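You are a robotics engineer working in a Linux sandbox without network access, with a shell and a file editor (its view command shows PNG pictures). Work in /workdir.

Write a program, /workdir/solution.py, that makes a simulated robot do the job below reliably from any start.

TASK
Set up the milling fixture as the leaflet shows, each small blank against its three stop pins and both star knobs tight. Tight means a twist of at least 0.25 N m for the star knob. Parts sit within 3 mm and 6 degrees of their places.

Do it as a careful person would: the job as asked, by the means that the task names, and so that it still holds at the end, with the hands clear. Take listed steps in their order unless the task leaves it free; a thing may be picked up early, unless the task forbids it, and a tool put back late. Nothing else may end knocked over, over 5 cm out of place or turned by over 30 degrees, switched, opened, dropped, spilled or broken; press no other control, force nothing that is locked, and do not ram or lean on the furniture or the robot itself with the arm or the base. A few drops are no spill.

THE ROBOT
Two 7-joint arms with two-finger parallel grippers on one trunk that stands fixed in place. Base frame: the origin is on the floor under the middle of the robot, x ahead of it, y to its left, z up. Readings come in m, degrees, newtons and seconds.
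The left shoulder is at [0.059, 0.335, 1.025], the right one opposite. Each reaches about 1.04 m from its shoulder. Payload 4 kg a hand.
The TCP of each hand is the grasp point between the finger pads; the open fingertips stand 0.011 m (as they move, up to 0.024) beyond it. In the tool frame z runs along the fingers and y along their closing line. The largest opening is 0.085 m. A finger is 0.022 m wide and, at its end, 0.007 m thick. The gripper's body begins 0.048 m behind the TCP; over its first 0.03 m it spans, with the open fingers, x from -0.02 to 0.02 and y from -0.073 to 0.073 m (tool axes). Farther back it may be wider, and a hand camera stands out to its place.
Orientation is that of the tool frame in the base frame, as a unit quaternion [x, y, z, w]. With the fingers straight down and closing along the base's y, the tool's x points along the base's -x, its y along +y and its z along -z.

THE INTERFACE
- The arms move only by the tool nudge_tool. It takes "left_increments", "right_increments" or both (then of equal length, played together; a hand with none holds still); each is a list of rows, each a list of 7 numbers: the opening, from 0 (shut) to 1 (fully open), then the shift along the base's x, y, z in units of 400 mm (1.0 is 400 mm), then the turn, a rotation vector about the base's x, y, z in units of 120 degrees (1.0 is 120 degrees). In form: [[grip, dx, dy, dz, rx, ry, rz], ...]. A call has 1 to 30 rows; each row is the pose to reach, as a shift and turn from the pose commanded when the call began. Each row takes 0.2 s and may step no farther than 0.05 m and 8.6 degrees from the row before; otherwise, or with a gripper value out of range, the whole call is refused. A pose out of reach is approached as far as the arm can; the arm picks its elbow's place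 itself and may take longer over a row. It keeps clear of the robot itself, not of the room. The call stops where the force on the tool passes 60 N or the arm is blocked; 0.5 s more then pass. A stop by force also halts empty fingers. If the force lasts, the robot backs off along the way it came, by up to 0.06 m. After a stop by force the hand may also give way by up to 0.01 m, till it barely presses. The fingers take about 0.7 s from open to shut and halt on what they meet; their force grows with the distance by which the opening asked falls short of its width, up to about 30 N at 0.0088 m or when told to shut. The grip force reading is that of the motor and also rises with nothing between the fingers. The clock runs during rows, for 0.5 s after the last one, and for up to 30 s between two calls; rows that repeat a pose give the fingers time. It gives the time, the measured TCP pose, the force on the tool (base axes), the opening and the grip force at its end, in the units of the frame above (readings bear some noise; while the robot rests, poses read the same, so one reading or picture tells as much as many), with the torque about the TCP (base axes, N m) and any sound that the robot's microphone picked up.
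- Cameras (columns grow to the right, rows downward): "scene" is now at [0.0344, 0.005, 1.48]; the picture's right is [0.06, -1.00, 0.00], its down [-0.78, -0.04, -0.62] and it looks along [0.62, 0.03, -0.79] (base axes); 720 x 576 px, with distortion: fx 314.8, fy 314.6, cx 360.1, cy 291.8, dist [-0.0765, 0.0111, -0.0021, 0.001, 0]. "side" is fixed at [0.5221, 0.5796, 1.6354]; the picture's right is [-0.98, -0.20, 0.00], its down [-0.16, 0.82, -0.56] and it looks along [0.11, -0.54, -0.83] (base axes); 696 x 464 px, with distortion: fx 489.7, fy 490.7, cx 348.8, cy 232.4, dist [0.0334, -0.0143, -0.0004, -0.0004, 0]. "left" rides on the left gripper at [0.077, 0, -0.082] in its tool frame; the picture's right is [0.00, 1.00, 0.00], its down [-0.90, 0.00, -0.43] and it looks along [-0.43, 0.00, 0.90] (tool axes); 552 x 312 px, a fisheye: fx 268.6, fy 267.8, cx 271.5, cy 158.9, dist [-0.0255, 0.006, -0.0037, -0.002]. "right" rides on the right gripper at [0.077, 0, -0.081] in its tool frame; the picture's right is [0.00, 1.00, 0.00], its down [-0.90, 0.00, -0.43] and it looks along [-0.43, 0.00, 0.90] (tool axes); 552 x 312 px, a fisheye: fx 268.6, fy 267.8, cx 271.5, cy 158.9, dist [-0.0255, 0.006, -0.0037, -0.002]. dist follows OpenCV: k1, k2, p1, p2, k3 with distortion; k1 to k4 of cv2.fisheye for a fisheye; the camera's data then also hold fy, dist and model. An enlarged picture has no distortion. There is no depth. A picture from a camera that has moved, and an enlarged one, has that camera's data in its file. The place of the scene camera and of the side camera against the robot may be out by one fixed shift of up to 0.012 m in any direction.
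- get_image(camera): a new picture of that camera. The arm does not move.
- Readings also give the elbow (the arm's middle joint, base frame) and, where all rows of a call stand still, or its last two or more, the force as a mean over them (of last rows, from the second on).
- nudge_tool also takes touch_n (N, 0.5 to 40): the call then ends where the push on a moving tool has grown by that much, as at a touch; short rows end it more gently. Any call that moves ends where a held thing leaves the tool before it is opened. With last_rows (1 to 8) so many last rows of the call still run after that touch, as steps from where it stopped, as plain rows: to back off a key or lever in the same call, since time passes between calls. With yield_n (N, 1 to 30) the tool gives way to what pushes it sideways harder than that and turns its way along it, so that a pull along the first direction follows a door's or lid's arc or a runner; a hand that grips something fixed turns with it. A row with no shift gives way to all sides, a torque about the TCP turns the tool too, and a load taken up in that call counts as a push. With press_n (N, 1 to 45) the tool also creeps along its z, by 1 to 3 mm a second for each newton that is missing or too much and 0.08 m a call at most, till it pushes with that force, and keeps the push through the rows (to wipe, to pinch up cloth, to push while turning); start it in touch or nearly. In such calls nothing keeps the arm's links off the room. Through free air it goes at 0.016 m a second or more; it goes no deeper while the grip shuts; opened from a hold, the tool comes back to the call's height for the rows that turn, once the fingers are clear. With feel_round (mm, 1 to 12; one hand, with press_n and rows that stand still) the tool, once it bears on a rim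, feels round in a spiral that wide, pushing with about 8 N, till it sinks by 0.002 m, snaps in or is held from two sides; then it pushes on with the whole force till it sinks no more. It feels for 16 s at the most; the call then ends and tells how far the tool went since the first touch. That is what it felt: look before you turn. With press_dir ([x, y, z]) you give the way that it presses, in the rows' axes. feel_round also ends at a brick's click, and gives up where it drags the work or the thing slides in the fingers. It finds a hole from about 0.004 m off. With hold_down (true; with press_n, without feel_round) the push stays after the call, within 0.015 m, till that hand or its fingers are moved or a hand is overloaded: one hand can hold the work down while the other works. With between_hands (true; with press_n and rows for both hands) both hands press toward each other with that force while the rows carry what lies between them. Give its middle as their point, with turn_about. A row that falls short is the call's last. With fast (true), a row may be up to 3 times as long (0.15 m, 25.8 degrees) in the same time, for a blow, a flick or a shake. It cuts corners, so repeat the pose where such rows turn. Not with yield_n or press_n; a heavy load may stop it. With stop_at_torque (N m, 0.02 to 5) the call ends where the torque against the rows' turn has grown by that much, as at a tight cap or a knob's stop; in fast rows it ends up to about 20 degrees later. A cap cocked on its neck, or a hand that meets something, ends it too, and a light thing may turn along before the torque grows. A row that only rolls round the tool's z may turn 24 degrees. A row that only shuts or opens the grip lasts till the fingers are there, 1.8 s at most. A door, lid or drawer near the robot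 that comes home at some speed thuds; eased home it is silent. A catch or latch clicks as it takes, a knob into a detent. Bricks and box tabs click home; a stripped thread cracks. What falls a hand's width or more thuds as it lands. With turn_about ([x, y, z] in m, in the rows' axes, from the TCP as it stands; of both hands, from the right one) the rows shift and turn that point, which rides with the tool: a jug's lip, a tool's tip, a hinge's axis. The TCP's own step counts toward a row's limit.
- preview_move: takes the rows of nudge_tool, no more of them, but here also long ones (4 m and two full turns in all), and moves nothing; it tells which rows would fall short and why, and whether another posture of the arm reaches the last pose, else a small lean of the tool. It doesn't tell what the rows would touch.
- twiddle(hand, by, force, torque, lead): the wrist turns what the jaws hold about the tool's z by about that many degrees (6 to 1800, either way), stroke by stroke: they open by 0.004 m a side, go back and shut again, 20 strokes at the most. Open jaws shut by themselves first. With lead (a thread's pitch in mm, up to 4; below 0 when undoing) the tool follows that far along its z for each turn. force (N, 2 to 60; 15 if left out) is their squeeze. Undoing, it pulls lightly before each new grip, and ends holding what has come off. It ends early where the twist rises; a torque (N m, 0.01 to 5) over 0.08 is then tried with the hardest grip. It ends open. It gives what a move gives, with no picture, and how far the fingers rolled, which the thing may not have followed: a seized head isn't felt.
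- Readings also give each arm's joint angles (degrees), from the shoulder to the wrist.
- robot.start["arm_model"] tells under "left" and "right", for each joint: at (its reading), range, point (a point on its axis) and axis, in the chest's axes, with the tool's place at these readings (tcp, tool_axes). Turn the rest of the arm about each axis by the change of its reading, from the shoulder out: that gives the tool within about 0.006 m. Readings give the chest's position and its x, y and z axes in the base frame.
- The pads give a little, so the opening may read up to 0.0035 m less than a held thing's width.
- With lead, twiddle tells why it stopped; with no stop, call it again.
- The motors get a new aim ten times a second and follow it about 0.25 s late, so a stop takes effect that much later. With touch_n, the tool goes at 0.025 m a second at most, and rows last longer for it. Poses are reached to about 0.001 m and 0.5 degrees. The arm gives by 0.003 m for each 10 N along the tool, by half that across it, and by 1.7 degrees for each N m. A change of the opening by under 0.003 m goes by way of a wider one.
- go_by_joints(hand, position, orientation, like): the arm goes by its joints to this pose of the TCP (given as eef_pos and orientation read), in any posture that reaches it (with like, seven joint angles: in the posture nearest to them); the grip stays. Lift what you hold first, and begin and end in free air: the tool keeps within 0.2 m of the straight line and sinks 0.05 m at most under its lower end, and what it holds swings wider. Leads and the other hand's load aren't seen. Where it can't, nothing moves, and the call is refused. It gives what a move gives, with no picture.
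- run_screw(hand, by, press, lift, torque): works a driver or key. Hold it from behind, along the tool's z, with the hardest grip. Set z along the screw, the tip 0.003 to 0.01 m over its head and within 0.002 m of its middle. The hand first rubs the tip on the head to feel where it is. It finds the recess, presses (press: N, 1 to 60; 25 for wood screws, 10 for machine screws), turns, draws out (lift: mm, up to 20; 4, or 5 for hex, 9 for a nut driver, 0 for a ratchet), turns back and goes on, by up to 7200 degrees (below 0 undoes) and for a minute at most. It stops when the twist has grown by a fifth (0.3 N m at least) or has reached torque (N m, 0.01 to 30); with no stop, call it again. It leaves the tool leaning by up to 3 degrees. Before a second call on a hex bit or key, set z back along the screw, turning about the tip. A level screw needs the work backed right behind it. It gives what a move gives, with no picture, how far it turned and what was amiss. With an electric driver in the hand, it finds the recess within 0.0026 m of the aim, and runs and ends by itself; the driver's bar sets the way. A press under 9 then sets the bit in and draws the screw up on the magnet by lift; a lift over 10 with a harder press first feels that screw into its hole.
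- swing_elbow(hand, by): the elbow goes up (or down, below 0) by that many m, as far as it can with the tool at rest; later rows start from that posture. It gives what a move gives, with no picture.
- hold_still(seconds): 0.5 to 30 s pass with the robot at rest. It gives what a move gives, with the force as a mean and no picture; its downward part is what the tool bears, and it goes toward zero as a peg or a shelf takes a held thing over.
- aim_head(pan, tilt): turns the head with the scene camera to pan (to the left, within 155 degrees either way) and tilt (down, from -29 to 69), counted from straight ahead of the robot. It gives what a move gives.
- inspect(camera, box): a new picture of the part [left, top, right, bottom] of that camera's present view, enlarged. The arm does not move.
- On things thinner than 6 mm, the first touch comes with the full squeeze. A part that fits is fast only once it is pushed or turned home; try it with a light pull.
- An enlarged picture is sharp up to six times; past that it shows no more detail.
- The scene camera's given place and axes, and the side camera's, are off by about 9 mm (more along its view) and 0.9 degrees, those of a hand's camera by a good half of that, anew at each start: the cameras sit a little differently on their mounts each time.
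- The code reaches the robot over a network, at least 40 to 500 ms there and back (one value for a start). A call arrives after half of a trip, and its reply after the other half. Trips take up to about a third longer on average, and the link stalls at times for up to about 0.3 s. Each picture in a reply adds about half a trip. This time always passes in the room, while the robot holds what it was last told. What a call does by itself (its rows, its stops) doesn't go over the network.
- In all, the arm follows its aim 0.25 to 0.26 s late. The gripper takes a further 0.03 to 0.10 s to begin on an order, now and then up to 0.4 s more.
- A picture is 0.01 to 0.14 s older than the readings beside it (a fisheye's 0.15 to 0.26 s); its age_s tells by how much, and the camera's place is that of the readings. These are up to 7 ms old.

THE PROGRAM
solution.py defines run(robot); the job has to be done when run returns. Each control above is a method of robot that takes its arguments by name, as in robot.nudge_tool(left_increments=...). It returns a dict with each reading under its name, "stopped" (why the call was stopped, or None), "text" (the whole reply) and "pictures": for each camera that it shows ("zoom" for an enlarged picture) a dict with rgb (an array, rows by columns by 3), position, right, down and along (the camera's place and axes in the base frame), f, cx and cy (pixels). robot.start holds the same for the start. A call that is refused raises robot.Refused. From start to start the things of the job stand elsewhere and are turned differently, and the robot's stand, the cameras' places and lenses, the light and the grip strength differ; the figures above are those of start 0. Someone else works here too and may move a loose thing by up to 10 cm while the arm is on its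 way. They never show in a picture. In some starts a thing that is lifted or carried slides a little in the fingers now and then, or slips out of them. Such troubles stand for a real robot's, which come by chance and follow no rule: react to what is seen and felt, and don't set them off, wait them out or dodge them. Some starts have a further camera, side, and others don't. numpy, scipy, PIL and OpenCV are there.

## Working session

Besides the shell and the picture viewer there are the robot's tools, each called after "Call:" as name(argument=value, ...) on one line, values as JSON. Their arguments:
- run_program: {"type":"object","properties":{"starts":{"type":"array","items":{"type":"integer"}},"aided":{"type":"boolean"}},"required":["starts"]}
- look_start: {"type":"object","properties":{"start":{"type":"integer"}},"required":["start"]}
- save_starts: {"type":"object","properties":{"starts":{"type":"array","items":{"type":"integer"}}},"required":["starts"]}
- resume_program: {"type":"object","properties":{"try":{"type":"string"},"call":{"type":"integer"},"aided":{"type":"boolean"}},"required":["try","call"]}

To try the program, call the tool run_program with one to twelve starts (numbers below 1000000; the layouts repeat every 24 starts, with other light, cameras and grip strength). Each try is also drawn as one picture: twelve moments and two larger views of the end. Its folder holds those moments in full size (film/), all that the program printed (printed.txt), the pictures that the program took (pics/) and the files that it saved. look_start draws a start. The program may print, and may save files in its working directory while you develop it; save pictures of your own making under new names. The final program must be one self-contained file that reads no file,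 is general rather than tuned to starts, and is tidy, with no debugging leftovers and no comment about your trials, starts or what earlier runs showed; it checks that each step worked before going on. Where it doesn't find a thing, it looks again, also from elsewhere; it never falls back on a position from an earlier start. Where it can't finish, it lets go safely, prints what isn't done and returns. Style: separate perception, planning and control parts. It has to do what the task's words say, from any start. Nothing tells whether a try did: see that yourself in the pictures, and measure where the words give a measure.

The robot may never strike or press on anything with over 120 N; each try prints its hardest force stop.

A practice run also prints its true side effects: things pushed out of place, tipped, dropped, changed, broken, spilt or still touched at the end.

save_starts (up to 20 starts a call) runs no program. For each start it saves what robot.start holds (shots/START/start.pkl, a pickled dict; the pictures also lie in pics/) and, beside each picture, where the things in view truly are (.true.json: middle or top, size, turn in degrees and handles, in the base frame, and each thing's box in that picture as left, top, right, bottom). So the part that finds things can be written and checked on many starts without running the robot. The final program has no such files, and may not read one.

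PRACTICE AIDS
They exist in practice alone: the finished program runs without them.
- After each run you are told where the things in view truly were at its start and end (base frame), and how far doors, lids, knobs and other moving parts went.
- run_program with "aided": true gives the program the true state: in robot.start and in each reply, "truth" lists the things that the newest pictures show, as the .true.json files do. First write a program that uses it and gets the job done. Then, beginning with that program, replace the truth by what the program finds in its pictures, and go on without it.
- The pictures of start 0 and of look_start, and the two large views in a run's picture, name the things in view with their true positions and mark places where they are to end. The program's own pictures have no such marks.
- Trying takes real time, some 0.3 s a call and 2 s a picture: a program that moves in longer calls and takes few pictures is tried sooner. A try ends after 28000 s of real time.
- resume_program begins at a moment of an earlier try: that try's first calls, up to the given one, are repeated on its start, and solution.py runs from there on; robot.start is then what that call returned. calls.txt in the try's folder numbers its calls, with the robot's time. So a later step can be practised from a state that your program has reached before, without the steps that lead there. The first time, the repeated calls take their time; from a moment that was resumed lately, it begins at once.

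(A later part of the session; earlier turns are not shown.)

View /tmp/m0.png

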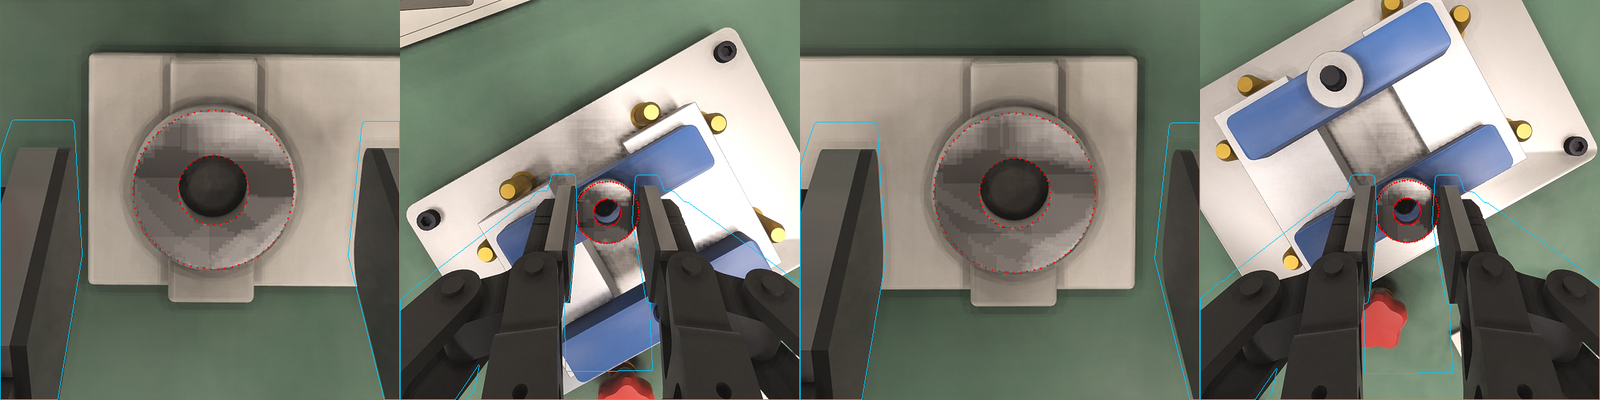

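```bash
cd /workdir/dev; cat build.sh; wc -l ../src/*.py; ls; ls ../runs | tail -20
```

```text
#!/bin/sh
# build.sh [final | extra.py]
cd /workdir
cat src/a_model.py src/b_perception.py src/c_planning.py src/d_control.py src/e_job.py > dev/core.py
if [ "$1" = final ]; then cp dev/core.py solution.py; else cat dev/core.py dev/wrap.py $1 > solution.py; fi
python3 -m py_compile solution.py && wc -l dev/core.py
  330 ../src/a_model.py
  562 ../src/b_perception.py
  336 ../src/c_planning.py
  336 ../src/d_control.py
  324 ../src/e_job.py
 1888 total
base.py
bl.sh
build.sh
cal0.py
core.py
drop1.py
drop2.py
drop3.py
ed.py
ev.py
fal.py
feel.py
fin.py
ins.py
knob.py
lk.py
mc.py
meas.py
mont.py
off.py
p.sh
pegstat.py
plan_test.py
resume.py
seat.py
show.py
slide.py
surv.py
surv2.py
tr.sh
wrap.py
028_start53
028_start54
028_start55
028_start56
028_start57
028_start58
028_start59
029_start72
029_start73
029_start74
029_start75
029_start76
029_start77
029_start78
029_start79
029_start80
029_start81
029_start82
029_start83
030_start74
```

```bash
cd /workdir/src; cat a_model.py b_perception.py
```

```text
"""Set up the milling fixture as its leaflet shows.

Order: six rest buttons, six stop pins, two blanks (each pushed against its three pins), two bridge
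clamps, two washers, two star knobs (screwed tight).

The file has five parts: models, perception, planning, control, and the job that ties them together.
Lengths are in mm and angles in degrees; a pose is a 4 x 4 matrix in the robot's base frame.
"""
import contextlib
import copy
import itertools
from dataclasses import dataclass, replace
from functools import lru_cache

import cv2
import numpy as np
from scipy.ndimage import distance_transform_edt, map_coordinates
from scipy.optimize import least_squares, minimize
from scipy.spatial.transform import Rotation


class Trouble(Exception):
    """A step did not work as planned."""


class NotSeen(Trouble):
    """A thing does not show where it was expected."""


# ======================================================================================================
# Models: poses, the fixture, its parts and the gripper
# ======================================================================================================

def shift(x=0.0, y=0.0, z=0.0):
    pose = np.eye(4)
    pose[:3, 3] = x, y, z
    return pose


def turn(x=0.0, y=0.0, z=0.0):
    """The pose that turns by this rotation vector."""
    pose = np.eye(4)
    pose[:3, :3] = cv2.Rodrigues(np.radians([float(x), float(y), float(z)]))[0]
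    return pose


def turn_about(point, vector):
    return shift(*point) @ turn(*vector) @ shift(*-np.asarray(point))


def inverse(pose):
    return np.linalg.inv(pose)


def apply(pose, points):
    return np.asarray(points) @ pose[:3, :3].T + pose[:3, 3]


def origin(pose):
    return pose[:3, 3].copy()


def heading(pose):
    """Direction of the pose's x axis, seen from above."""
    return np.degrees(np.arctan2(pose[1, 0], pose[0, 0]))


def tilt(pose):
    """Angle between the pose's z axis and the upright."""
    return np.degrees(np.arccos(np.clip(pose[2, 2], -1, 1)))


def wrap(angle, period=360.0):
    return (angle + period / 2) % period - period / 2


def difference(start, end):
    """Shift and rotation vector, in base axes, that lead from one pose to another."""
    rotation = Rotation.from_matrix(end[:3, :3] @ start[:3, :3].T)
    return origin(end) - origin(start), rotation.as_rotvec(degrees=True)


def blend(start, end, share):
    offset, rotation = difference(start, end)
    return shift(*offset * share) @ turn_about(origin(start), rotation * share) @ start


def raised(pose, height):
    return shift(z=height) @ pose


def leaning(azimuth, lean):
    """Tool orientation with the fingers down and leaning toward the azimuth, the camera on top."""
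    return turn(z=azimuth) @ turn(y=-lean) @ turn(x=180)


def circle(radius, z, count=48):
    angle = (np.arange(count) + 0.5) * 2 * np.pi / count
    return np.c_[radius * np.cos(angle), radius * np.sin(angle), np.full(count, float(z))]


def turned(*profile):
    """Points on a round body, from pairs of radius and height."""
    return np.concatenate([circle(radius, z) for radius, z in profile])


def rounded_box(length, width, radius, z):
    corners = circle(radius, z, 24)
    return corners + np.sign(corners) * [length / 2 - radius, width / 2 - radius, 0]


def star(scale, z):
    """Outline of the star knob's five lobes, one of them on the x axis."""
    angle = np.arange(120) * 2 * np.pi / 120
    radius = scale * (17.7 + 1.7 * np.cos(5 * angle))
    return np.c_[radius * np.cos(angle), radius * np.sin(angle), np.full(120, float(z))]


@dataclass(frozen=True, eq=False)
class Kind:
    """A sort of thing. Its frame lies in the middle of the face it rests on, x along its length."""
    name: str
    length: float
    width: float
    height: float
    corner: float               # radius of its corners, seen from above
    colour: str = 'grey'
    shank: float = 0.0          # length of the shank below the resting face
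    period: float = 180.0       # turn after which it looks the same; 0 for a round thing
    hull: np.ndarray = None     # points whose silhouette is the edge that shows in pictures
    bore: float = 0.0           # radius of the hole through its top
    entry: float = 0.0          # height over its place at which it meets its hole, pins or stud
    solids: tuple = ()          # its head and its shank, each as the points of a convex hull
    lying: tuple = (90, 115)    # the tilts from which it comes to lie on its side when let go


PEG_SHANK = turned((4.9, 0), (4.9, -9.5), (3.8, -11.5))
BUTTON = Kind('rest button', 16, 16, 11.5, 8, 'black', shank=11.5, period=0, entry=11.5,
              hull=turned((8, 10.5), (7.2, 11.5)), solids=(turned((8, 0), (8, 10.5), (7.2, 11.5)), PEG_SHANK))
PIN_HEAD = turned((6, 0), (6, 24), (4.2, 28.5))
PIN = Kind('stop pin', 12, 12, 28.5, 6, 'brass', shank=11.5, period=0, entry=11.5,
           hull=PIN_HEAD, solids=(PIN_HEAD, PEG_SHANK))
BLANK = Kind('small blank', 100, 44, 20, 0.5, entry=17, hull=rounded_box(99.8, 43.9, 0.5, 20))
# Against the plate, which is as grey as itself, a blank shows by the bright inner edge of its bevel.
BLANK_ON_PLATE = replace(BLANK, colour='bright', hull=rounded_box(99.2, 43.2, 0.5, 20))
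CLAMP = Kind('bridge clamp', 112, 24, 14, 4, 'blue', bore=6, entry=26.5,
             hull=np.r_[rounded_box(112, 24, 4, 0), rounded_box(112, 24, 4, 14)])
WASHER = Kind('thick washer', 26, 26, 5, 13, period=0, bore=5.5, entry=12.5, hull=circle(12.6, 5))
KNOB = Kind('star knob', 39, 39, 31, 19.5, 'red', period=72, entry=7.5,
            hull=np.r_[star(1, 20), star(1, 27), star(0.85, 31)])
RACK = Kind('rack', 136, 86, 18.3, 5, 'white',
            hull=np.r_[rounded_box(136, 86, 5, 0), rounded_box(136, 86, 5, 18)])
TRAY = Kind('washer tray', 100, 40, 4, 1, hull=rounded_box(100, 40, 1, 4))
RIB = Kind('rib of the washer tray', 14, 40, 12, 1)
PLATE = Kind('fixture plate', 160, 240, 0, 8)
STUD = Kind('stud', 10, 10, 58, 5, 'black', period=0, hull=turned((4.75, 0), (4.75, 57.4)))
SCREW = Kind('corner screw', 13, 13, 6, 6.5, 'black', period=0, hull=turned((6, 0), (6, 5.2)))
RING = Kind('yellow ring', 18, 18, 0, 9, 'brass')
BENCH = Kind('bench', 2000, 2000, 0, 1)

# A part that has fallen is handled like a peg (a rest button or a stop pin): as a head and a shank along z.
AS_FALLEN = {BUTTON: BUTTON, PIN: PIN,
             KNOB: Kind(KNOB.name, 36, 36, 11, 18, 'red', shank=20, period=0, lying=(75, 92),
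                        solids=(turned((18, 0), (18, 7), (15.3, 11)), turned((10, 0), (10, -20)))),
             CLAMP: Kind(CLAMP.name, 14, 24, 112, 1, 'blue', lying=(90, 90),
                         solids=(apply(shift(7, 0, 56) @ turn(y=-90), CLAMP.hull),))}


@dataclass(eq=False)
class Thing:
    kind: Kind
    pose: np.ndarray

    @property
    def top(self):
        return self.pose[2, 3] + self.kind.height

    def is_among(self, things):
        """Whether one of the things is of its kind and at its place."""
        return any(thing.kind is self.kind and distance_to(thing, origin(self.pose)) < 0 for thing in things)

    def points(self, depth=0.0):
        """Points round its top, and at a depth below the face it rests on."""
        kind = self.kind
        rim = rounded_box(kind.length, kind.width, kind.corner, 0)
        rim = np.concatenate([rim * [scale, 1, 1] for scale in (1, 0.6, 0.2)])
        return apply(self.pose, np.r_[rim + [0, 0, kind.height], rim - [0, 0, depth]])

    def surface(self):
        """Points on its head and its shank."""
        return apply(self.pose, np.concatenate(self.kind.solids))


# Places in the plate's frame, which lies in the middle of its top face.
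PLATE_THICKNESS = 25.0
BUTTON_HOLES = [(30, -40), (-2, -54), (-36, -40), (30, 40), (-2, 54), (-36, 40)]
PIN_HOLES = [(56, 44), (34, 72), (-36, 72), (56, -44), (34, -72), (-36, -72)]
RINGS = np.array([(x, y, 0.0) for x, y in PIN_HOLES + BUTTON_HOLES])
BLANK_PLACES = [(0, 44), (0, -44)]
STUDS = [(32, 0), (-32, 0)]
SCREWS = list(itertools.product((-66, 66), (-106, 106)))
RACK_SLOTS = list(itertools.product((-46, 0, 46), (-23, 23)))
TRAY_SLOTS = [(-29, 0), (29, 0)]

THREAD_PITCH = 1.5
TIGHT = 0.25                    # N m

FULL_OPENING = 85.0
PAD_HALF_WIDTH = 11.0
CAMERA_ON_TOOL = np.array([77.0, 0.0, -82.0])
CAMERA_AXIS = np.array([-0.43, 0.0, 0.903])


def fingertip(opening):
    """How far the fingertips stand beyond the TCP; they swing forward as they close."""
    return np.sqrt(57.5 ** 2 - (opening / 2 - 5.7) ** 2) - 33.0


@lru_cache(maxsize=None)
def gripper_blocks(opening):
    """The hand as convex blocks in the tool frame: (outline in y and z, lowest x, highest x)."""
    gap, tip = opening / 2, fingertip(opening)
    elbow = -66 - opening / 4
    finger = [
        ([(gap, tip), (gap + 7.5, tip), (gap + 7.5, tip - 38), (gap, tip - 38)], PAD_HALF_WIDTH),
        ([(gap + 7, tip - 6.5), (gap + 12.5, tip - 6.5), (gap + 14.5, tip - 12), (gap + 14.5, tip - 38),
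          (gap + 7, tip - 38)], 7.5),
        ([(gap + 7, tip - 18), (gap + 14.5, tip - 18), (gap + 31, tip - 47), (gap + 32.5, tip - 52),
          (gap + 2, tip - 52), (gap + 2, tip - 40)], 11),
        ([(gap + 32.5, tip - 50), (66 + opening / 12, elbow), (52, elbow - 8), (gap + 20, tip - 52)], 11),
        ([(gap + 1.5, tip - 39), (gap + 14, tip - 39), (20, -78), (7, -78)], 16),
    ]
    blocks = [(np.array(outline) * [side, 1], -half, half) for outline, half in finger for side in (1, -1)]
    blocks.append((np.array([(-20, -51), (20, -51), (43, -86), (-43, -86)]), -20, 20))
    blocks.append((np.array([(-38, -105), (38, -105), (38, -150), (-38, -150)]), -38, 38))
    blocks.append((np.array([(-18, -86), (18, -86), (18, -125), (-18, -125)]), -57, -36))
    blocks.append((np.array([(-22, -72), (22, -72), (22, -115), (-22, -115)]), 50, 104))
    return blocks


@lru_cache(maxsize=None)
def gripper_points(opening):
    """Points on the hand's surface, in the tool frame."""
    points = []
    for outline, low, high in gripper_blocks(opening):
        pitch = 3.5 if outline[:, 1].max() > -50 else 8.0
        for start, end in zip(outline, np.roll(outline, -1, axis=0)):
            edge = np.linspace(start, end, int(np.linalg.norm(end - start) / pitch) + 1, endpoint=False)
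            for x in np.linspace(low, high, int((high - low) / pitch) + 2):
                points.append(np.c_[np.full(len(edge), x), edge])
    return np.concatenate(points)


def distance_to(thing, points):
    """Signed distance from points to a thing, taken as solid from its top down to the bench."""
    kind = thing.kind
    local = (points - thing.pose[:3, 3]) @ thing.pose[:3, :3]
    x = np.abs(local[..., 0]) - kind.length / 2 + kind.corner
    y = np.abs(local[..., 1]) - kind.width / 2 + kind.corner
    side = np.hypot(np.maximum(x, 0), np.maximum(y, 0)) + np.minimum(np.maximum(x, y), 0) - kind.corner
    up = local[..., 2] - kind.height
    return np.hypot(np.maximum(side, 0), np.maximum(up, 0)) + np.minimum(np.maximum(side, up), 0)


def clearance(points, obstacles, enough=30.0):
    """The least distance from the points to any of the obstacles, up to what is enough."""
    low, high = points.min(axis=0), points.max(axis=0)
    least = enough
    for thing in obstacles:
        gap = np.linalg.norm((origin(thing.pose).clip(low, high) - origin(thing.pose))[:2])
        if gap < np.hypot(thing.kind.length, thing.kind.width) / 2 + least:
            near = points[points[:, 2] < thing.top + least]
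            least = distance_to(thing, near).min(initial=least)
    return least


def floor_under(point, things):
    """The height of the highest thing under a point."""
    return max(thing.top for thing in things if distance_to(thing, np.r_[point[:2], -1000]) < 0)


def bounds(part):
    """An upright box round a part that lies in any way."""
    frame = turn(z=heading(part.pose @ turn(z=90)))
    points = apply(inverse(frame), part.surface())
    low, high = points.min(axis=0), points.max(axis=0)
    kind = Kind('fallen part', *(high - low) / [1, 1, 2], min(part.kind.corner, *(high - low)[:2] / 2))
    return Thing(kind, frame @ shift(*(low + high) / 2))


def fixture_things(plate):
    """The bench and the bare fixture as obstacles."""
    return ([Thing(BENCH, raised(plate, -PLATE_THICKNESS)), Thing(PLATE, plate)]
            + [Thing(kind, plate @ shift(*at))
               for kind, places in ((STUD, STUDS), (SCREW, SCREWS), (RING, PIN_HOLES)) for at in places])


def toward_pins(blank, plate):
    """The shift that brings a blank on the fixture one millimetre nearer to each of its pins."""
    return plate[:3, :3] @ [1, np.sign(apply(inverse(plate), origin(blank.pose))[1]), 0]


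def press_on_pins(blank, plate):
    """How far a blank on the fixture stands past touching each of its three pins, were they fixed."""
    gaps = distance_to(blank, apply(plate, [(x, y, 0) for x, y in PIN_HOLES])) - PIN.width / 2
    return -np.sort(gaps)[:3]


def holes_in(things):
    """The poses of the holes for pegs in those of the things that have any."""
    places = {PLATE: PIN_HOLES + BUTTON_HOLES, RACK: RACK_SLOTS}
    return [thing.pose @ shift(*at, thing.kind.height) for thing in things for at in places.get(thing.kind, [])]


def stands_in(peg, holes, within=3.5):
    return tilt(peg.pose) < 1 and any(np.linalg.norm(origin(hole) - origin(peg.pose)) < within for hole in holes)


def leaflet_steps(plate):
    """The leaflet's steps in their order, each as the list of its parts at their places."""
    on_blanks = BUTTON.height + BLANK.height
    layers = [(BUTTON, BUTTON_HOLES, 0, 0),
              (PIN, PIN_HOLES, 0, 0),
              (BLANK, BLANK_PLACES, BUTTON.height, 0),
              (CLAMP, STUDS, on_blanks, 90),
              (WASHER, STUDS, on_blanks + CLAMP.height, 0),
              (KNOB, STUDS, on_blanks + CLAMP.height + WASHER.height, 0)]
    return [[Thing(kind, plate @ shift(x, y, z) @ turn(z=yaw)) for x, y in places]
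            for kind, places, z, yaw in layers]

# ======================================================================================================
# Perception: pictures in, poses out
# ======================================================================================================

# Weights on log R, G, B that are high on a colour and low round it. Grey things reflect whatever is
# near, so their edges count in either sense.
COLOUR_CUES = {'black': (-0.33, -0.34, -0.33), 'brass': (0.5, 0.0, -1.0), 'yellow': (0.5, 0.5, -1.0),
               'blue': (-0.6, -0.4, 1.0), 'red': (1.0, -1.0, 0.0), 'white': (1.0, -0.7, 0.3),
               'bright': (0.66, 0.67, 0.67)}
# log(R/G) and log(B/G) of each colour, less those of the green bench top.
CHROMA = {'bench': (0.0, 0.0), 'grey': (0.3, 0.2), 'red': (1.3, 0.25), 'blue': (-0.2, 0.65),
          'brass': (0.5, -0.55)}
# The same for telling a whole part from all that may lie round it.
MASK_CUES = {'black': (0.7, -2.0, 0.3), 'brass': (0.7, 0.3, -1.0), 'red': (0.8, -0.2, -0.6), 'blue': (-1.0, 0.0, 1.0)}
< truncated lines 345-618 >
...     return np.concatenate(gaps + [values[4:] * np.tile([0.02] * 3 + [0.2] * 3, len(cameras))])

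    fit = least_squares(misfit, np.zeros(4 + 6 * len(cameras)), loss='soft_l1', f_scale=0.3)
    return unpack(fit.x) if np.median(np.abs(fit.fun)) < 0.8 else None


def calibrate_fixed_camera(sighting, plate):
    """The error of mount of a camera, from its sighting of a plate whose pose is known."""
    def misfit(values):
        return np.r_[sighting.gaps(plate, small_motion(values)).ravel() / 0.3, values[:3] / 12, values[3:] / 0.9]

    return small_motion(least_squares(misfit, np.zeros(6), loss='soft_l1', f_scale=2.0).x)


def registered(view, plate):
    """The view with its last bit of error taken out, by the studs and corner screws that it shows."""
    offsets = []
    for mark in fixture_things(plate):
        if mark.kind in (STUD, SCREW) and view.shows(view.project(apply(mark.pose, mark.kind.hull))).mean() > 0.8:
            pose, support = locate(view, mark, 2.0)
            if support > 0.85:
                offsets.append(origin(mark.pose) - origin(pose))
    view = copy.copy(view)
    view.pose = shift(*np.median(offsets or np.zeros((1, 3)), axis=0)) @ view.pose
    return view


# ---- The survey of the bench ---------------------------------------------------------------------------

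class ColourPlan(Plan):
    """A plan whose cells are sorted by colour, with the bench top as the reference."""

    def __init__(self, views, low, high, z, pitch=2.0):
        super().__init__(views, low, high, z, pitch)
        chroma = self.log_rgb[..., [0, 2]] - self.log_rgb[..., [1]]
        greenest = self.seen & (chroma.sum(-1) <= np.percentile(chroma.sum(-1)[self.seen], 40))
        chroma -= np.median(chroma[greenest], axis=0)
        self.light = self.log_rgb.mean(-1) - np.median(self.log_rgb[greenest].mean(-1))
        nearest = np.argmin([np.linalg.norm(chroma - value, axis=-1) for value in CHROMA.values()], axis=0)
        self.masks = {name: (nearest == k) & self.seen for k, name in enumerate(CHROMA)}
        self.masks['black'] = (self.light < -0.45) & self.masks['grey']
        light = np.uint8((self.light > 0.15) & self.masks['grey'])
        self.masks['white'] = cv2.morphologyEx(light, cv2.MORPH_CLOSE, disc(1.4 * BUTTON.width / pitch)) > 0
        self.masks['grey'] &= ~self.masks['black']


def match_rectangles(plan, mask, kind, count):
    """Rough poses of the places where the mask is most like the top of this kind of thing."""
    size = int(np.hypot(kind.length, kind.width) / 2 / plan.pitch) + 5
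    x, y = np.meshgrid(*[np.arange(-size, size + 1) * plan.pitch] * 2)
    cells = np.stack([x, y, np.full_like(x, -1000)], axis=-1)
    angles = np.arange(0, 180, 6) if kind.period == 180 else [0]
    scores = []
    for angle in angles:
        distance = distance_to(Thing(kind, turn(z=angle)), cells)
        inside, border = distance < -1.5, (distance > 1.5) & (distance < 7)
        kernel = np.float32(inside / inside.sum() - 0.7 * border / border.sum())
        scores.append(cv2.filter2D(mask.astype(np.float32), -1, kernel, borderType=cv2.BORDER_CONSTANT))
    best, score = np.argmax(scores, axis=0), np.max(scores, axis=0)
    poses = []
    while len(poses) < count and score.max() > 0.45:
        row, column = np.unravel_index(score.argmax(), score.shape)
        poses.append(shift(*plan.place((column, row)), plan.z - kind.height) @ turn(z=angles[best[row, column]]))
        score[plan.covered_by(Thing(kind, poses[-1]), 0.4 * kind.width)] = 0
    return poses


def best_view(views, point):
    """The picture that has this point nearest to its middle."""
    return min(views, key=lambda view: np.abs(view.project(point) / view.hidden.shape[::-1] - 0.5).max()
               + (not view.shows(view.project(point))))


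def peg_in(view, hole):
    """The peg that seems to stand in a hole, by its colour and by its height or outline; or None."""
    ray = origin(view.pose) - origin(hole)
    from_above = ray[2] > 1.7 * np.hypot(*ray[:2])
    ground = np.median(view.colours_at(apply(hole, circle(16, 0, 16))), axis=0)
    for kind, cue, least in ((PIN, 'yellow', 0.35), (BUTTON, 'black', 0.55)):
        foot, top, above = (np.median(contrast(view.colours_at(apply(hole, circle(3, z, 12))), ground, cue))
                            for z in (3, kind.height - 1, kind.height + 0.72 * kind.width))
        peg = Thing(kind, hole)
        if min(foot, top) > least and (locate(view, peg, 3.0)[1] > 0.7 if from_above else above < 0.82 * top):
            return peg
    return None


def find_at(view, goal):
    """The part that stands at or near its goal, or None."""
    if goal.kind.shank:
        peg = peg_in(view, goal.pose)
        return peg if peg and peg.kind is goal.kind else None
    for reach in (3.0, 10.0, 20.0):
        pose, support = locate(view, goal, reach)
        if support > 0.55:
            return Thing(goal.kind, pose)
    return None


class Survey:
    """What stands on the bench round the fixture, from pictures taken from afar."""

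    def __init__(self, views, plate):
        self.plate = plate
        self.bench = plate[2, 3] - PLATE_THICKNESS
        self.low, self.high = work_area(plate)
        self.things = []
        fixture = [np.r_[rounded_box(160, 240, 8, 0), rounded_box(160, 240, 8, -4)],
                   np.r_[rounded_box(104, 112, 8, 0), rounded_box(104, 112, 8, 46), rounded_box(104, 40, 19, 90)]]
        self.views = [view.hiding([apply(plate, solid) for solid in fixture], 1) for view in views]
        for hole in holes_in(self.find(RACK, 2)):
            self.things += filter(None, [peg_in(best_view(self.views, origin(hole)), hole)])
        self.find(KNOB, 2)
        self.find(CLAMP, 2)
        self.find(BLANK, 2)
        for tray in self.find(TRAY, 1):
            self.find_washers(tray)
        self.find_backdrop()

    def find(self, kind, count):
        plan = ColourPlan(self.views, self.low, self.high, self.bench + kind.height)
        mask = plan.masks[kind.colour] & ~plan.wider_than(170, plan.seen & ~plan.masks['bench'])
        for thing in self.things:
            mask &= ~plan.covered_by(thing, 2.0)
        found = []
        for pose in match_rectangles(plan, mask, kind, count + 4):
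            pose, support = locate(best_view(self.views, origin(pose)), Thing(kind, pose), 20.0)
            if support > 0.55 and (kind is not BLANK or support > 0.75 and self.is_plain(Thing(kind, pose))):
                found.append((support, Thing(kind, pose)))
        kept = []
        for _, thing in sorted(found, key=lambda entry: -entry[0]):
            if len(kept) < count and all(distance_to(other, origin(thing.pose)) > 0 for other in kept):
                kept.append(thing)
        self.things += kept
        return kept

    def is_plain(self, thing):
        """Tells a blank from the washer tray, which has much the same outline."""
        x, y = np.meshgrid(np.arange(-42.0, 43, 2), np.arange(-14.0, 15, 2))
        top = apply(thing.pose, np.stack([x, y, np.full_like(x, thing.kind.height)], axis=-1))
        light = best_view(self.views, origin(thing.pose)).colours_at(top).mean(-1)
        detail = cv2.GaussianBlur(light, (0, 0), 0.6) - cv2.GaussianBlur(light, (0, 0), 2.5)
        return np.percentile(np.abs(detail), 75) < 0.018

    def find_washers(self, tray):
        """Washers hardly show from afar, so each rib is taken to bear one until a hand has looked."""
        for slot in TRAY_SLOTS:
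            self.things += [Thing(RIB, tray.pose @ shift(*slot)), Thing(WASHER, tray.pose @ shift(*slot, RIB.height))]

    def find_backdrop(self):
        """Large things behind the fixture, such as the leaflet's stand, as a row of tall obstacles."""
        plan = ColourPlan(self.views, (self.plate[0, 3] + 100, self.low[1]), self.high, self.bench)
        mask = plan.seen & ~plan.masks['bench']
        for thing in self.things:
            mask &= ~plan.covered_by(thing, 1.6 * thing.kind.height)
        blobs = [blob for blob in plan.blobs(mask, 10) if len(blob) * plan.pitch ** 2 > 6000]
        for blob, y in itertools.product(blobs, np.arange(self.low[1], self.high[1], 40)):
            strip = blob[np.abs(blob[:, 1] - y) <= 20]
            if len(strip):
                low, high = strip.min(axis=0), strip.max(axis=0) + [50, 0, 0]
                kind = Kind('backdrop', *(high - low)[:2] + 2, 120, 1)
                self.things.append(Thing(kind, shift(*(low + high) / 2)))


def work_area(plate):
    """The low and high corner of the stretch of bench where the parts are looked for."""
    return plate[:2, 3] - [270, 470], plate[:2, 3] + [330, 470]


# ---- Parts that have fallen ------------------------------------------------------------------------------

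def unexplained(view, kind, things, margin):
    """The view without the known things that could be taken for this kind of part."""
    alike = ('black', 'red', 'blue') if kind.colour == 'black' else (kind.colour, 'red')
    return view.hiding([thing.points() for thing in things if thing.kind.colour in alike], margin)


def spot_fallen(view, kind, plate, things):
    """Rough places of the patches of a part's colour that no known thing explains, the likeliest first."""
    radius, area = kind.length / 2, 1.1 * kind.width * (kind.height + kind.shank)
    plan = ColourPlan([unexplained(view, kind, things, 2)], *work_area(plate),
                      plate[2, 3] - PLATE_THICKNESS + radius, 1.0)
    floors = [thing for thing in things if thing.kind.length > 50]
    camera, spots = origin(view.pose), []
    for blob in sorted(plan.blobs(plan.masks[kind.colour], 5), key=lambda blob: abs(np.log(len(blob) / area))):
        ray = camera + np.linspace(0.7, 1, 400)[:, None] * (blob.mean(axis=0) - camera)
        gaps = np.array([distance_to(floor, ray - [0, 0, radius + 0.5]) for floor in floors])
        met = np.argmax(gaps.min(axis=0) < 0)
        if 0.11 < len(blob) / area < 3.3 and floors[gaps[:, met].argmin()].kind.name != 'backdrop':
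            spots.append(ray[met])
    return spots


def colour_masks(views, kind, point):
    """For each view, the pixels of the part that lies near a point."""
    cues, scales = [], [view.pixels_per_mm(point) for view in views]
    for view, scale in zip(views, scales):
        cue = cv2.GaussianBlur(view.log_rgb, (0, 0), 1.5) @ np.float32(MASK_CUES[kind.colour])
        away = np.linalg.norm(np.indices(cue.shape)[::-1].transpose(1, 2, 0) - view.project(point), axis=-1)
        near = (away / scale < np.hypot(kind.height + kind.shank, kind.width) / 2 + 13) & (view.hidden == 0)
        cues.append(np.where(near, cue, -np.inf))
    peaks = [np.sort(cue, axis=None)[-int(0.15 * (kind.width * scale) ** 2):][0] for cue, scale in zip(cues, scales)]
    masks = []
    for cue, peak, scale in zip(cues, peaks, scales):
        mask = np.uint8(cue > max(peak, np.median(peaks)) - 0.6)
        for operation, size in ((cv2.MORPH_CLOSE, 1.5), (cv2.MORPH_OPEN, 3.5), (cv2.MORPH_CLOSE, 4.0)):
            mask = cv2.morphologyEx(mask, operation, disc(size * scale))
        contours = cv2.findContours(mask, cv2.RETR_EXTERNAL, cv2.CHAIN_APPROX_SIMPLE)[0]
        areas = list(map(cv2.contourArea, contours))
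        large = [contour for contour, area in zip(contours, areas) if area > 0.3 * max(areas)]
        masks.append(cv2.drawContours(np.zeros_like(mask), large, -1, 1, cv2.FILLED) > 0)
    return masks


def locate_fallen(views, kind, point, things):
    """A part that lies in any way near a point, from close views, and the share of its area that misfits."""
    views = [unexplained(view, kind, things, 4) for view in views]
    masks = colour_masks(views, kind, point)
    centres = [(view, np.argwhere(mask).mean(axis=0)[::-1]) for view, mask in zip(views, masks) if mask.any()]
    if len(centres) < 2:
        return None, np.inf
    point = least_squares(lambda trial: np.ravel([view.project(trial) - seen for view, seen in centres]), point).x
    level, near = point[2] + kind.length / 2, [thing for thing in things if distance_to(thing, point) < 45]
    views = [view.hiding([thing.points().clip([-np.inf, -np.inf, level]) for thing in things if thing.top > level], 2)
             for view in views]
    rim = max((hole[2, 3] for hole in holes_in(things) if np.linalg.norm(hole[:2, 3] - point[:2]) < 8), default=0)

    def pose_of(values):
        return (shift(*point + values[:3]) @ turn(z=5 * values[3]) @ turn(y=5 * values[4])
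                @ shift(z=0.37 * kind.shank - kind.height / 2))

    def misfit(values):
        head, *shank = (apply(pose_of(values), solid) for solid in kind.solids)
        wrong = 0.0
        for view, mask in zip(views, masks):
            drawn = np.zeros(mask.shape, np.uint8)
            for solid in [head] + [points.clip([-np.inf, -np.inf, rim]) for points in shank]:
                cv2.fillConvexPoly(drawn, cv2.convexHull(np.int32(8 * view.project(solid))), 1, shift=3)
            wrong += np.count_nonzero((drawn != mask) & (view.hidden == 0))
        return wrong / sum(map(np.count_nonzero, masks)) + 0.04 * max(0.0, -0.5 - clearance(head, near, 0.0))

    def refined(start):
        return minimize(misfit, start, method='Nelder-Mead',
                        options={'initial_simplex': start + 2 * np.eye(6, 5), 'xatol': 0.05, 'fatol': 0.001}).x

    starts = [np.array([0, 0, 0, yaw, pitch]) / 5 for pitch in range(0, 181, 30)
              for yaw in range(0, 360, 20 if pitch % 180 else 360)]
    best = min(map(refined, sorted(starts, key=misfit)[:5] + [starts[0], starts[-1]]), key=misfit)
    best = min(best, refined(best + np.array([0, 0, 0, 0, 180]) / 5), key=misfit)
    return settled(Thing(kind, pose_of(best)), things), misfit(best)


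def settled(part, things):
    """The part exactly upright, level or upside down and on its floor, if it was measured nearly so."""
    axis, middle = part.pose[:3, 2], [0, 0, part.kind.height / 2]
    angle = tilt(part.pose)
    if abs(wrap(angle, 90)) < min(10, 300 / part.kind.height):
        angle -= wrap(angle, 90)
    yaw = np.degrees(np.arctan2(axis[1], axis[0]))
    pose = shift(*apply(part.pose, middle)) @ turn(z=yaw) @ turn(y=angle) @ inverse(shift(*middle))
    gap = Thing(part.kind, pose).surface()[:, 2].min() - floor_under(apply(pose, middle), things)
    return Thing(part.kind, raised(pose, -gap) if abs(gap) < 2.5 else pose)


def find_flat(view, kind, low, high, things):
    """A part that lies flat on anything within a rectangle and is not among the things, or None."""
    view = view.hiding([thing.points() for thing in things if thing.kind is kind], 2)
    best, most = None, 0.6
    for x, y in itertools.product(np.arange(low[0], high[0], 16), np.arange(low[1], high[1], 16)):
        pose, support = locate(view, Thing(kind, shift(x, y, floor_under([x, y], things))), 10.0)
        if support > most and abs(floor_under(origin(pose), things) - pose[2, 3]) < 1:
            best, most = Thing(kind, pose), support
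    return best
```

```bash
cd /workdir/src; sed -n 14,292p b_perception.py
```

```text
MASK_CUES = {'black': (0.7, -2.0, 0.3), 'brass': (0.7, 0.3, -1.0), 'red': (0.8, -0.2, -0.6), 'blue': (-1.0, 0.0, 1.0)}
FAINTEST_EDGE = 0.04


class View:
    """An enlarged, undistorted picture with the corrected pose of its camera."""

    def __init__(self, picture, mount):
        self.log_rgb = np.log(picture['rgb'].astype(np.float32) + 10)
        self.reported = np.eye(4)
        axes = np.c_[picture['right'], picture['down'], picture['along']]
        self.reported[:3, :3] = Rotation.from_matrix(axes).as_matrix()
        self.reported[:3, 3] = np.array(picture['position']) * 1000
        self.pose = self.reported @ mount
        self.focal = picture['f']
        self.centre = np.array([picture['cx'], picture['cy']])
        self.hidden = np.zeros(self.log_rgb.shape[:2], np.uint8)

    def project(self, points, pose=None):
        pose = self.pose if pose is None else pose
        local = (points - pose[:3, 3]) @ pose[:3, :3]
        return local[..., :2] / np.maximum(local[..., 2:], 1.0) * self.focal + self.centre

    def pixels_per_mm(self, point):
        return self.focal / max((point - origin(self.pose)) @ self.pose[:3, 2], 1.0)

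    def hiding(self, solids, margin):
        """This view with the silhouettes of convex solids, each given by its points, left out."""
        view = copy.copy(self)
        view.hidden = self.hidden.copy()
        for points in solids:
            corners = cv2.convexHull(np.round(self.project(points)).astype(np.int32))
            cv2.fillConvexPoly(view.hidden, corners, 1)
            cv2.polylines(view.hidden, [corners], True, 1, 2 * margin + 1)
        return view

    def shows(self, pixels):
        height, width = self.hidden.shape
        column, row = np.round(pixels[..., 0]).astype(int), np.round(pixels[..., 1]).astype(int)
        inside = (column >= 2) & (column < width - 2) & (row >= 2) & (row < height - 2)
        return inside & (self.hidden[row.clip(0, height - 1), column.clip(0, width - 1)] == 0)

    def colours_at(self, points):
        return sample(self.log_rgb, self.project(points))


def sample(image, pixels):
    where = [pixels[..., 1], pixels[..., 0]]
    return np.stack([map_coordinates(image[..., k], where, order=1, mode='nearest') for k in range(3)], -1)


def disc(size):
    return cv2.getStructuringElement(cv2.MORPH_ELLIPSE, (int(size) | 1,) * 2)


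def contrast(inside, outside, colour):
    """How much of an edge of that colour lies between two log colours."""
    if colour in COLOUR_CUES:
        return (inside - outside) @ np.float32(COLOUR_CUES[colour])
    step = inside - outside
    return np.abs(step.mean(-1)) + np.abs(step[..., 0] + step[..., 2] - 2 * step[..., 1]) / 2


def find_edges(view, pixels, normals, reach, colour):
    """For each pixel, the offset along its normal to the best edge within reach, and its strength."""
    steps = np.arange(-np.ceil(reach) - 1.25, np.ceil(reach) + 1.3, 0.25)
    smooth = cv2.GaussianBlur(view.log_rgb, (0, 0), 0.7)
    profile = sample(smooth, pixels[:, None] + steps[:, None] * normals[:, None])
    strength = contrast(profile[:, :-10], profile[:, 10:], colour)
    offsets = steps[5:-5]
    best = np.argmax(strength * (1 - 0.3 * (offsets / offsets[-1]) ** 2), axis=1)
    return offsets[best], strength[np.arange(len(best)), best]


def silhouette(view, pose, hull, count, longest=np.inf):
    """Points round the silhouette of a convex hull (in its own frame) and their normals in the picture."""
    pixels = view.project(apply(pose, hull))
    first = cv2.convexHull(pixels.astype(np.float32), returnPoints=False)[:, 0]
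    second = np.roll(first, -1)
    sides = pixels[second] - pixels[first]
    lengths = np.linalg.norm(sides, axis=1) + 1e-9
    used = lengths * (np.linalg.norm(hull[second, :2] - hull[first, :2], axis=1) < longest)
    ends = np.cumsum(used)
    along = (np.arange(count) + 0.5) / count * ends[-1]
    side = np.searchsorted(ends, along)
    share = ((ends[side] - along) / lengths[side])[:, None]
    normals = sides[side, ::-1] * [1, -1] / lengths[side, None]
    return hull[first[side]] * share + hull[second[side]] * (1 - share), normals


def outline(view, kind, pose):
    """The edges by which a thing shows: its silhouette and the rim of its bore."""
    points, normals = silhouette(view, pose, kind.hull, 120 if kind.length > 50 else 72,
                                 longest=4.0 if kind is KNOB else np.inf)
    if kind.bore:
        rim, outward = silhouette(view, pose, circle(kind.bore, kind.height), 36)
        points, normals = np.r_[points, rim], np.r_[normals, -outward]
    return points, normals


def nudged(pose, values):
    """The pose of a level thing, shifted along x, y and z and turned about the upright."""
    return shift(*values[:3]) @ turn_about(origin(pose), (0, 0, values[3])) @ pose


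def search_outline(view, kind, poses, step):
    """The one of these nearby poses at which the outline lies best on edges."""
    points, normals = outline(view, kind, poses[len(poses) // 2])
    spread = max(1.0, 0.6 * step * view.pixels_per_mm(origin(poses[0])))
    smooth = cv2.GaussianBlur(view.log_rgb, (0, 0), 0.6 * spread)
    pixels = view.project(np.stack([apply(pose, points) for pose in poses]))
    strength = contrast(sample(smooth, pixels - spread * normals), sample(smooth, pixels + spread * normals),
                        kind.colour)
    return poses[np.argmax((np.sqrt(strength.clip(0, 0.6)) * view.shows(pixels)).sum(axis=1))]


def edge_support(view, kind, pose):
    """The share of the visible outline that lies on an edge in the picture."""
    points, normals = outline(view, kind, pose)
    pixels = view.project(apply(pose, points))
    visible = view.shows(pixels)
    near = max(1.2, 0.55 * view.pixels_per_mm(origin(pose)))
    offsets, strength = find_edges(view, pixels, normals, 2.5 * near, kind.colour)
    good = visible & (np.abs(offsets) <= near) & (strength > FAINTEST_EDGE)
    return good.sum() / max(visible.sum(), 0.3 * len(points))


def fit_outline(view, kind, start):
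    """Moves a pose until the outline lies on the picture's edges. Only a blank on the plate may rise or sink."""
    values = np.zeros(4)
    free = np.array([True, True, kind is BLANK_ON_PLATE, kind.period > 0])
    scale = view.pixels_per_mm(origin(start))
    for reach in (max(3.0, 1.6 * scale), max(2.0, 1.0 * scale), max(2.0, 0.6 * scale)):
        points, normals = outline(view, kind, nudged(start, values))
        pixels = view.project(apply(nudged(start, values), points))
        offsets, strength = find_edges(view, pixels, normals, reach, kind.colour)
        edges = pixels + offsets[:, None] * normals
        weight = view.shows(pixels) * (strength > FAINTEST_EDGE)

        def misfit(trial):
            gaps = view.project(apply(nudged(start, free * trial), points)) - edges
            return np.r_[(gaps * normals).sum(axis=1) * weight, 0.02 * trial]

        values = free * least_squares(misfit, values, loss='cauchy', f_scale=reach / 4, max_nfev=12).x
    return nudged(start, values)


def locate(view, thing, reach):
    """Finds a standing thing within reach of where it is expected: its pose and its edge support."""
    kind = thing.kind
    step, swing = max(1.0, reach / 10), 36.0 if kind is KNOB else 6.0
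    offsets = np.arange(-np.ceil(reach / step), np.ceil(reach / step) + 1) * step
    turns = np.linspace(-swing, swing, 2 * int(swing * kind.length / 250) + 3) if kind.period else [0.0]
    headings = [nudged(thing.pose, (0, 0, 0, angle)) for angle in turns]
    poses = [shift(x, y) @ pose for pose in headings for x in offsets for y in offsets]
    pose = fit_outline(view, kind, search_outline(view, kind, poses, step))
    return pose, edge_support(view, kind, pose)


# ---- The plate's rings, which also calibrate the cameras ----------------------------------------------

class Plan:
    """Views redrawn as seen from straight above, true to scale at one height."""

    def __init__(self, views, low, high, z, pitch):
        self.low, self.z, self.pitch = np.asarray(low, float), z, pitch
        x, y = np.meshgrid(np.arange(low[0], high[0], pitch), np.arange(low[1], high[1], pitch))
        self.points = np.stack([x, y, np.full_like(x, z)], axis=-1)
        self.log_rgb = np.zeros(self.points.shape, np.float32)
        self.seen = np.zeros(x.shape, bool)
        for view in views:
            pixels = view.project(self.points).astype(np.float32)
            shown = view.shows(pixels)
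            blur = max(0.6, 0.4 * pitch * view.pixels_per_mm(self.points.mean(axis=(0, 1))))
            colours = cv2.remap(cv2.GaussianBlur(view.log_rgb, (0, 0), blur), pixels, None, cv2.INTER_LINEAR)
            if (shown & self.seen).any():
                colours += np.median((self.log_rgb - colours)[shown & self.seen], axis=0)
            self.log_rgb[shown & ~self.seen] = colours[shown & ~self.seen]
            self.seen |= shown

    def place(self, cell):
        return self.low + np.asarray(cell) * self.pitch

    def blobs(self, mask, thinnest):
        """The points of each connected patch of the mask, without its parts that are thinner than given."""
        mask = cv2.morphologyEx(np.uint8(mask), cv2.MORPH_OPEN, np.ones((int(thinnest / self.pitch),) * 2))
        count, labels = cv2.connectedComponents(mask)
        return [self.points[labels == label] for label in range(1, count)]

    def wider_than(self, width, mask):
        """The parts of the mask that hold a disc this wide, if it goes on in the same way beyond the plan."""
        radius = int(width / 2 / self.pitch)
        middles = distance_transform_edt(np.pad(mask, radius, mode='edge')) > radius
        return middles.any() & (distance_transform_edt(~middles) <= radius)[radius:-radius, radius:-radius]

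    def covered_by(self, thing, margin=0.0):
        flat = self.points.copy()
        flat[..., 2] = -1000
        return distance_to(thing, flat) < margin


def find_plate(view, low, high, z):
    """The plate's rough pose, from the pattern of its six yellow rings; None if they don't show."""
    plan = Plan([view], low, high, z, 1.5)
    yellow = plan.log_rgb @ np.float32(COLOUR_CUES['yellow'])
    spots = (cv2.GaussianBlur(yellow, (0, 0), 4.8) - cv2.GaussianBlur(yellow, (0, 0), 10)) * plan.seen
    rows, columns = np.nonzero((spots == cv2.dilate(spots, np.ones((13, 13)))) & (spots > 0.03))
    strongest = np.argsort(-spots[rows, columns])[:70]
    found = plan.place(np.c_[columns, rows][strongest]) @ [1, 1j]
    pattern = np.array(PIN_HOLES) @ [1, 1j]
    best, least = None, 20.0
    for (a, b), (p, q) in itertools.product([(2, 5), (1, 4), (0, 5)], itertools.permutations(found, 2)):
        factor = (q - p) / (pattern[b] - pattern[a])
        if abs(abs(factor) - 1) < 0.15:
            gaps = np.abs((p + factor * (pattern - pattern[a]))[:, None] - found)
            misses = gaps.min(axis=1).clip(0, 8)
            if misses.sum() < least:
                best, least = (pattern[misses < 8], found[gaps.argmin(axis=1)][misses < 8]), misses.sum()
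    if best is None:
        return None
    factor, middle = np.polyfit(*best, 1)
    # A pattern that looks too large lies nearer to the camera than was assumed.
    camera = origin(view.pose)
    place = camera + ([middle.real, middle.imag, z] - camera) / abs(factor)
    return shift(*place) @ turn(z=np.angle(factor, deg=True))


def plate_area(plate, size=110):
    return plate[:2, 3] - size, plate[:2, 3] + size, plate[2, 3]


@dataclass
class Sighting:
    """The rings that one picture shows."""
    camera: str
    view: View
    rings: np.ndarray           # their places on the plate
    pixels: np.ndarray

    def gaps(self, plate, mount):
        return self.view.project(apply(plate, self.rings), self.view.reported @ mount) - self.pixels


def sight_rings(camera, view, rough):
    """Finds the rings of a plate whose pose is roughly known; None if too few show."""
    plate = find_plate(view, *plate_area(rough, 140))
    rings, pixels = [], []
    for index, ring in enumerate(RINGS if plate is not None else []):
        radius, colour = (8.35, 'yellow') if index < len(PIN_HOLES) else (9.4, 'black')
        flat = Kind('ring', 2 * radius, 2 * radius, 0, radius, colour, period=0, hull=circle(radius, 0, 40))
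        pose, support = locate(view, Thing(flat, plate @ shift(*ring)), 4.0)
        if support > 0.7 and view.shows(view.project(apply(pose, flat.hull))).mean() > 0.8:
            rings.append(ring)
            pixels.append(view.project(origin(pose)))
    return Sighting(camera, view, np.array(rings), np.array(pixels)) if len(rings) >= 5 else None


def small_motion(values):
    return shift(*values[:3]) @ turn(*values[3:6])


def calibrate_hands(sightings, plate):
    """The plate's exact pose and each hand camera's error of mount; None if the sightings don't agree."""
    cameras = sorted({sighting.camera for sighting in sightings})

    def unpack(values):
        mounts = {camera: small_motion(values[4 + 6 * k:]) for k, camera in enumerate(cameras)}
        return shift(*values[:3]) @ plate @ turn(z=values[3]), mounts

    def misfit(values):
        pose, mounts = unpack(values)
        gaps = [sighting.gaps(pose, mounts[sighting.camera]) for sighting in sightings]
        # The noise of a pose reading moves all rings of a picture together, so their mean counts less.
        gaps = [(gap - 0.8 * gap.mean(axis=0)).ravel() for gap in gaps]
        return np.concatenate(gaps + [values[4:] * np.tile([0.02] * 3 + [0.2] * 3, len(cameras))])

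    fit = least_squares(misfit, np.zeros(4 + 6 * len(cameras)), loss='soft_l1', f_scale=0.3)
    return unpack(fit.x) if np.median(np.abs(fit.fun)) < 0.8 else None
```

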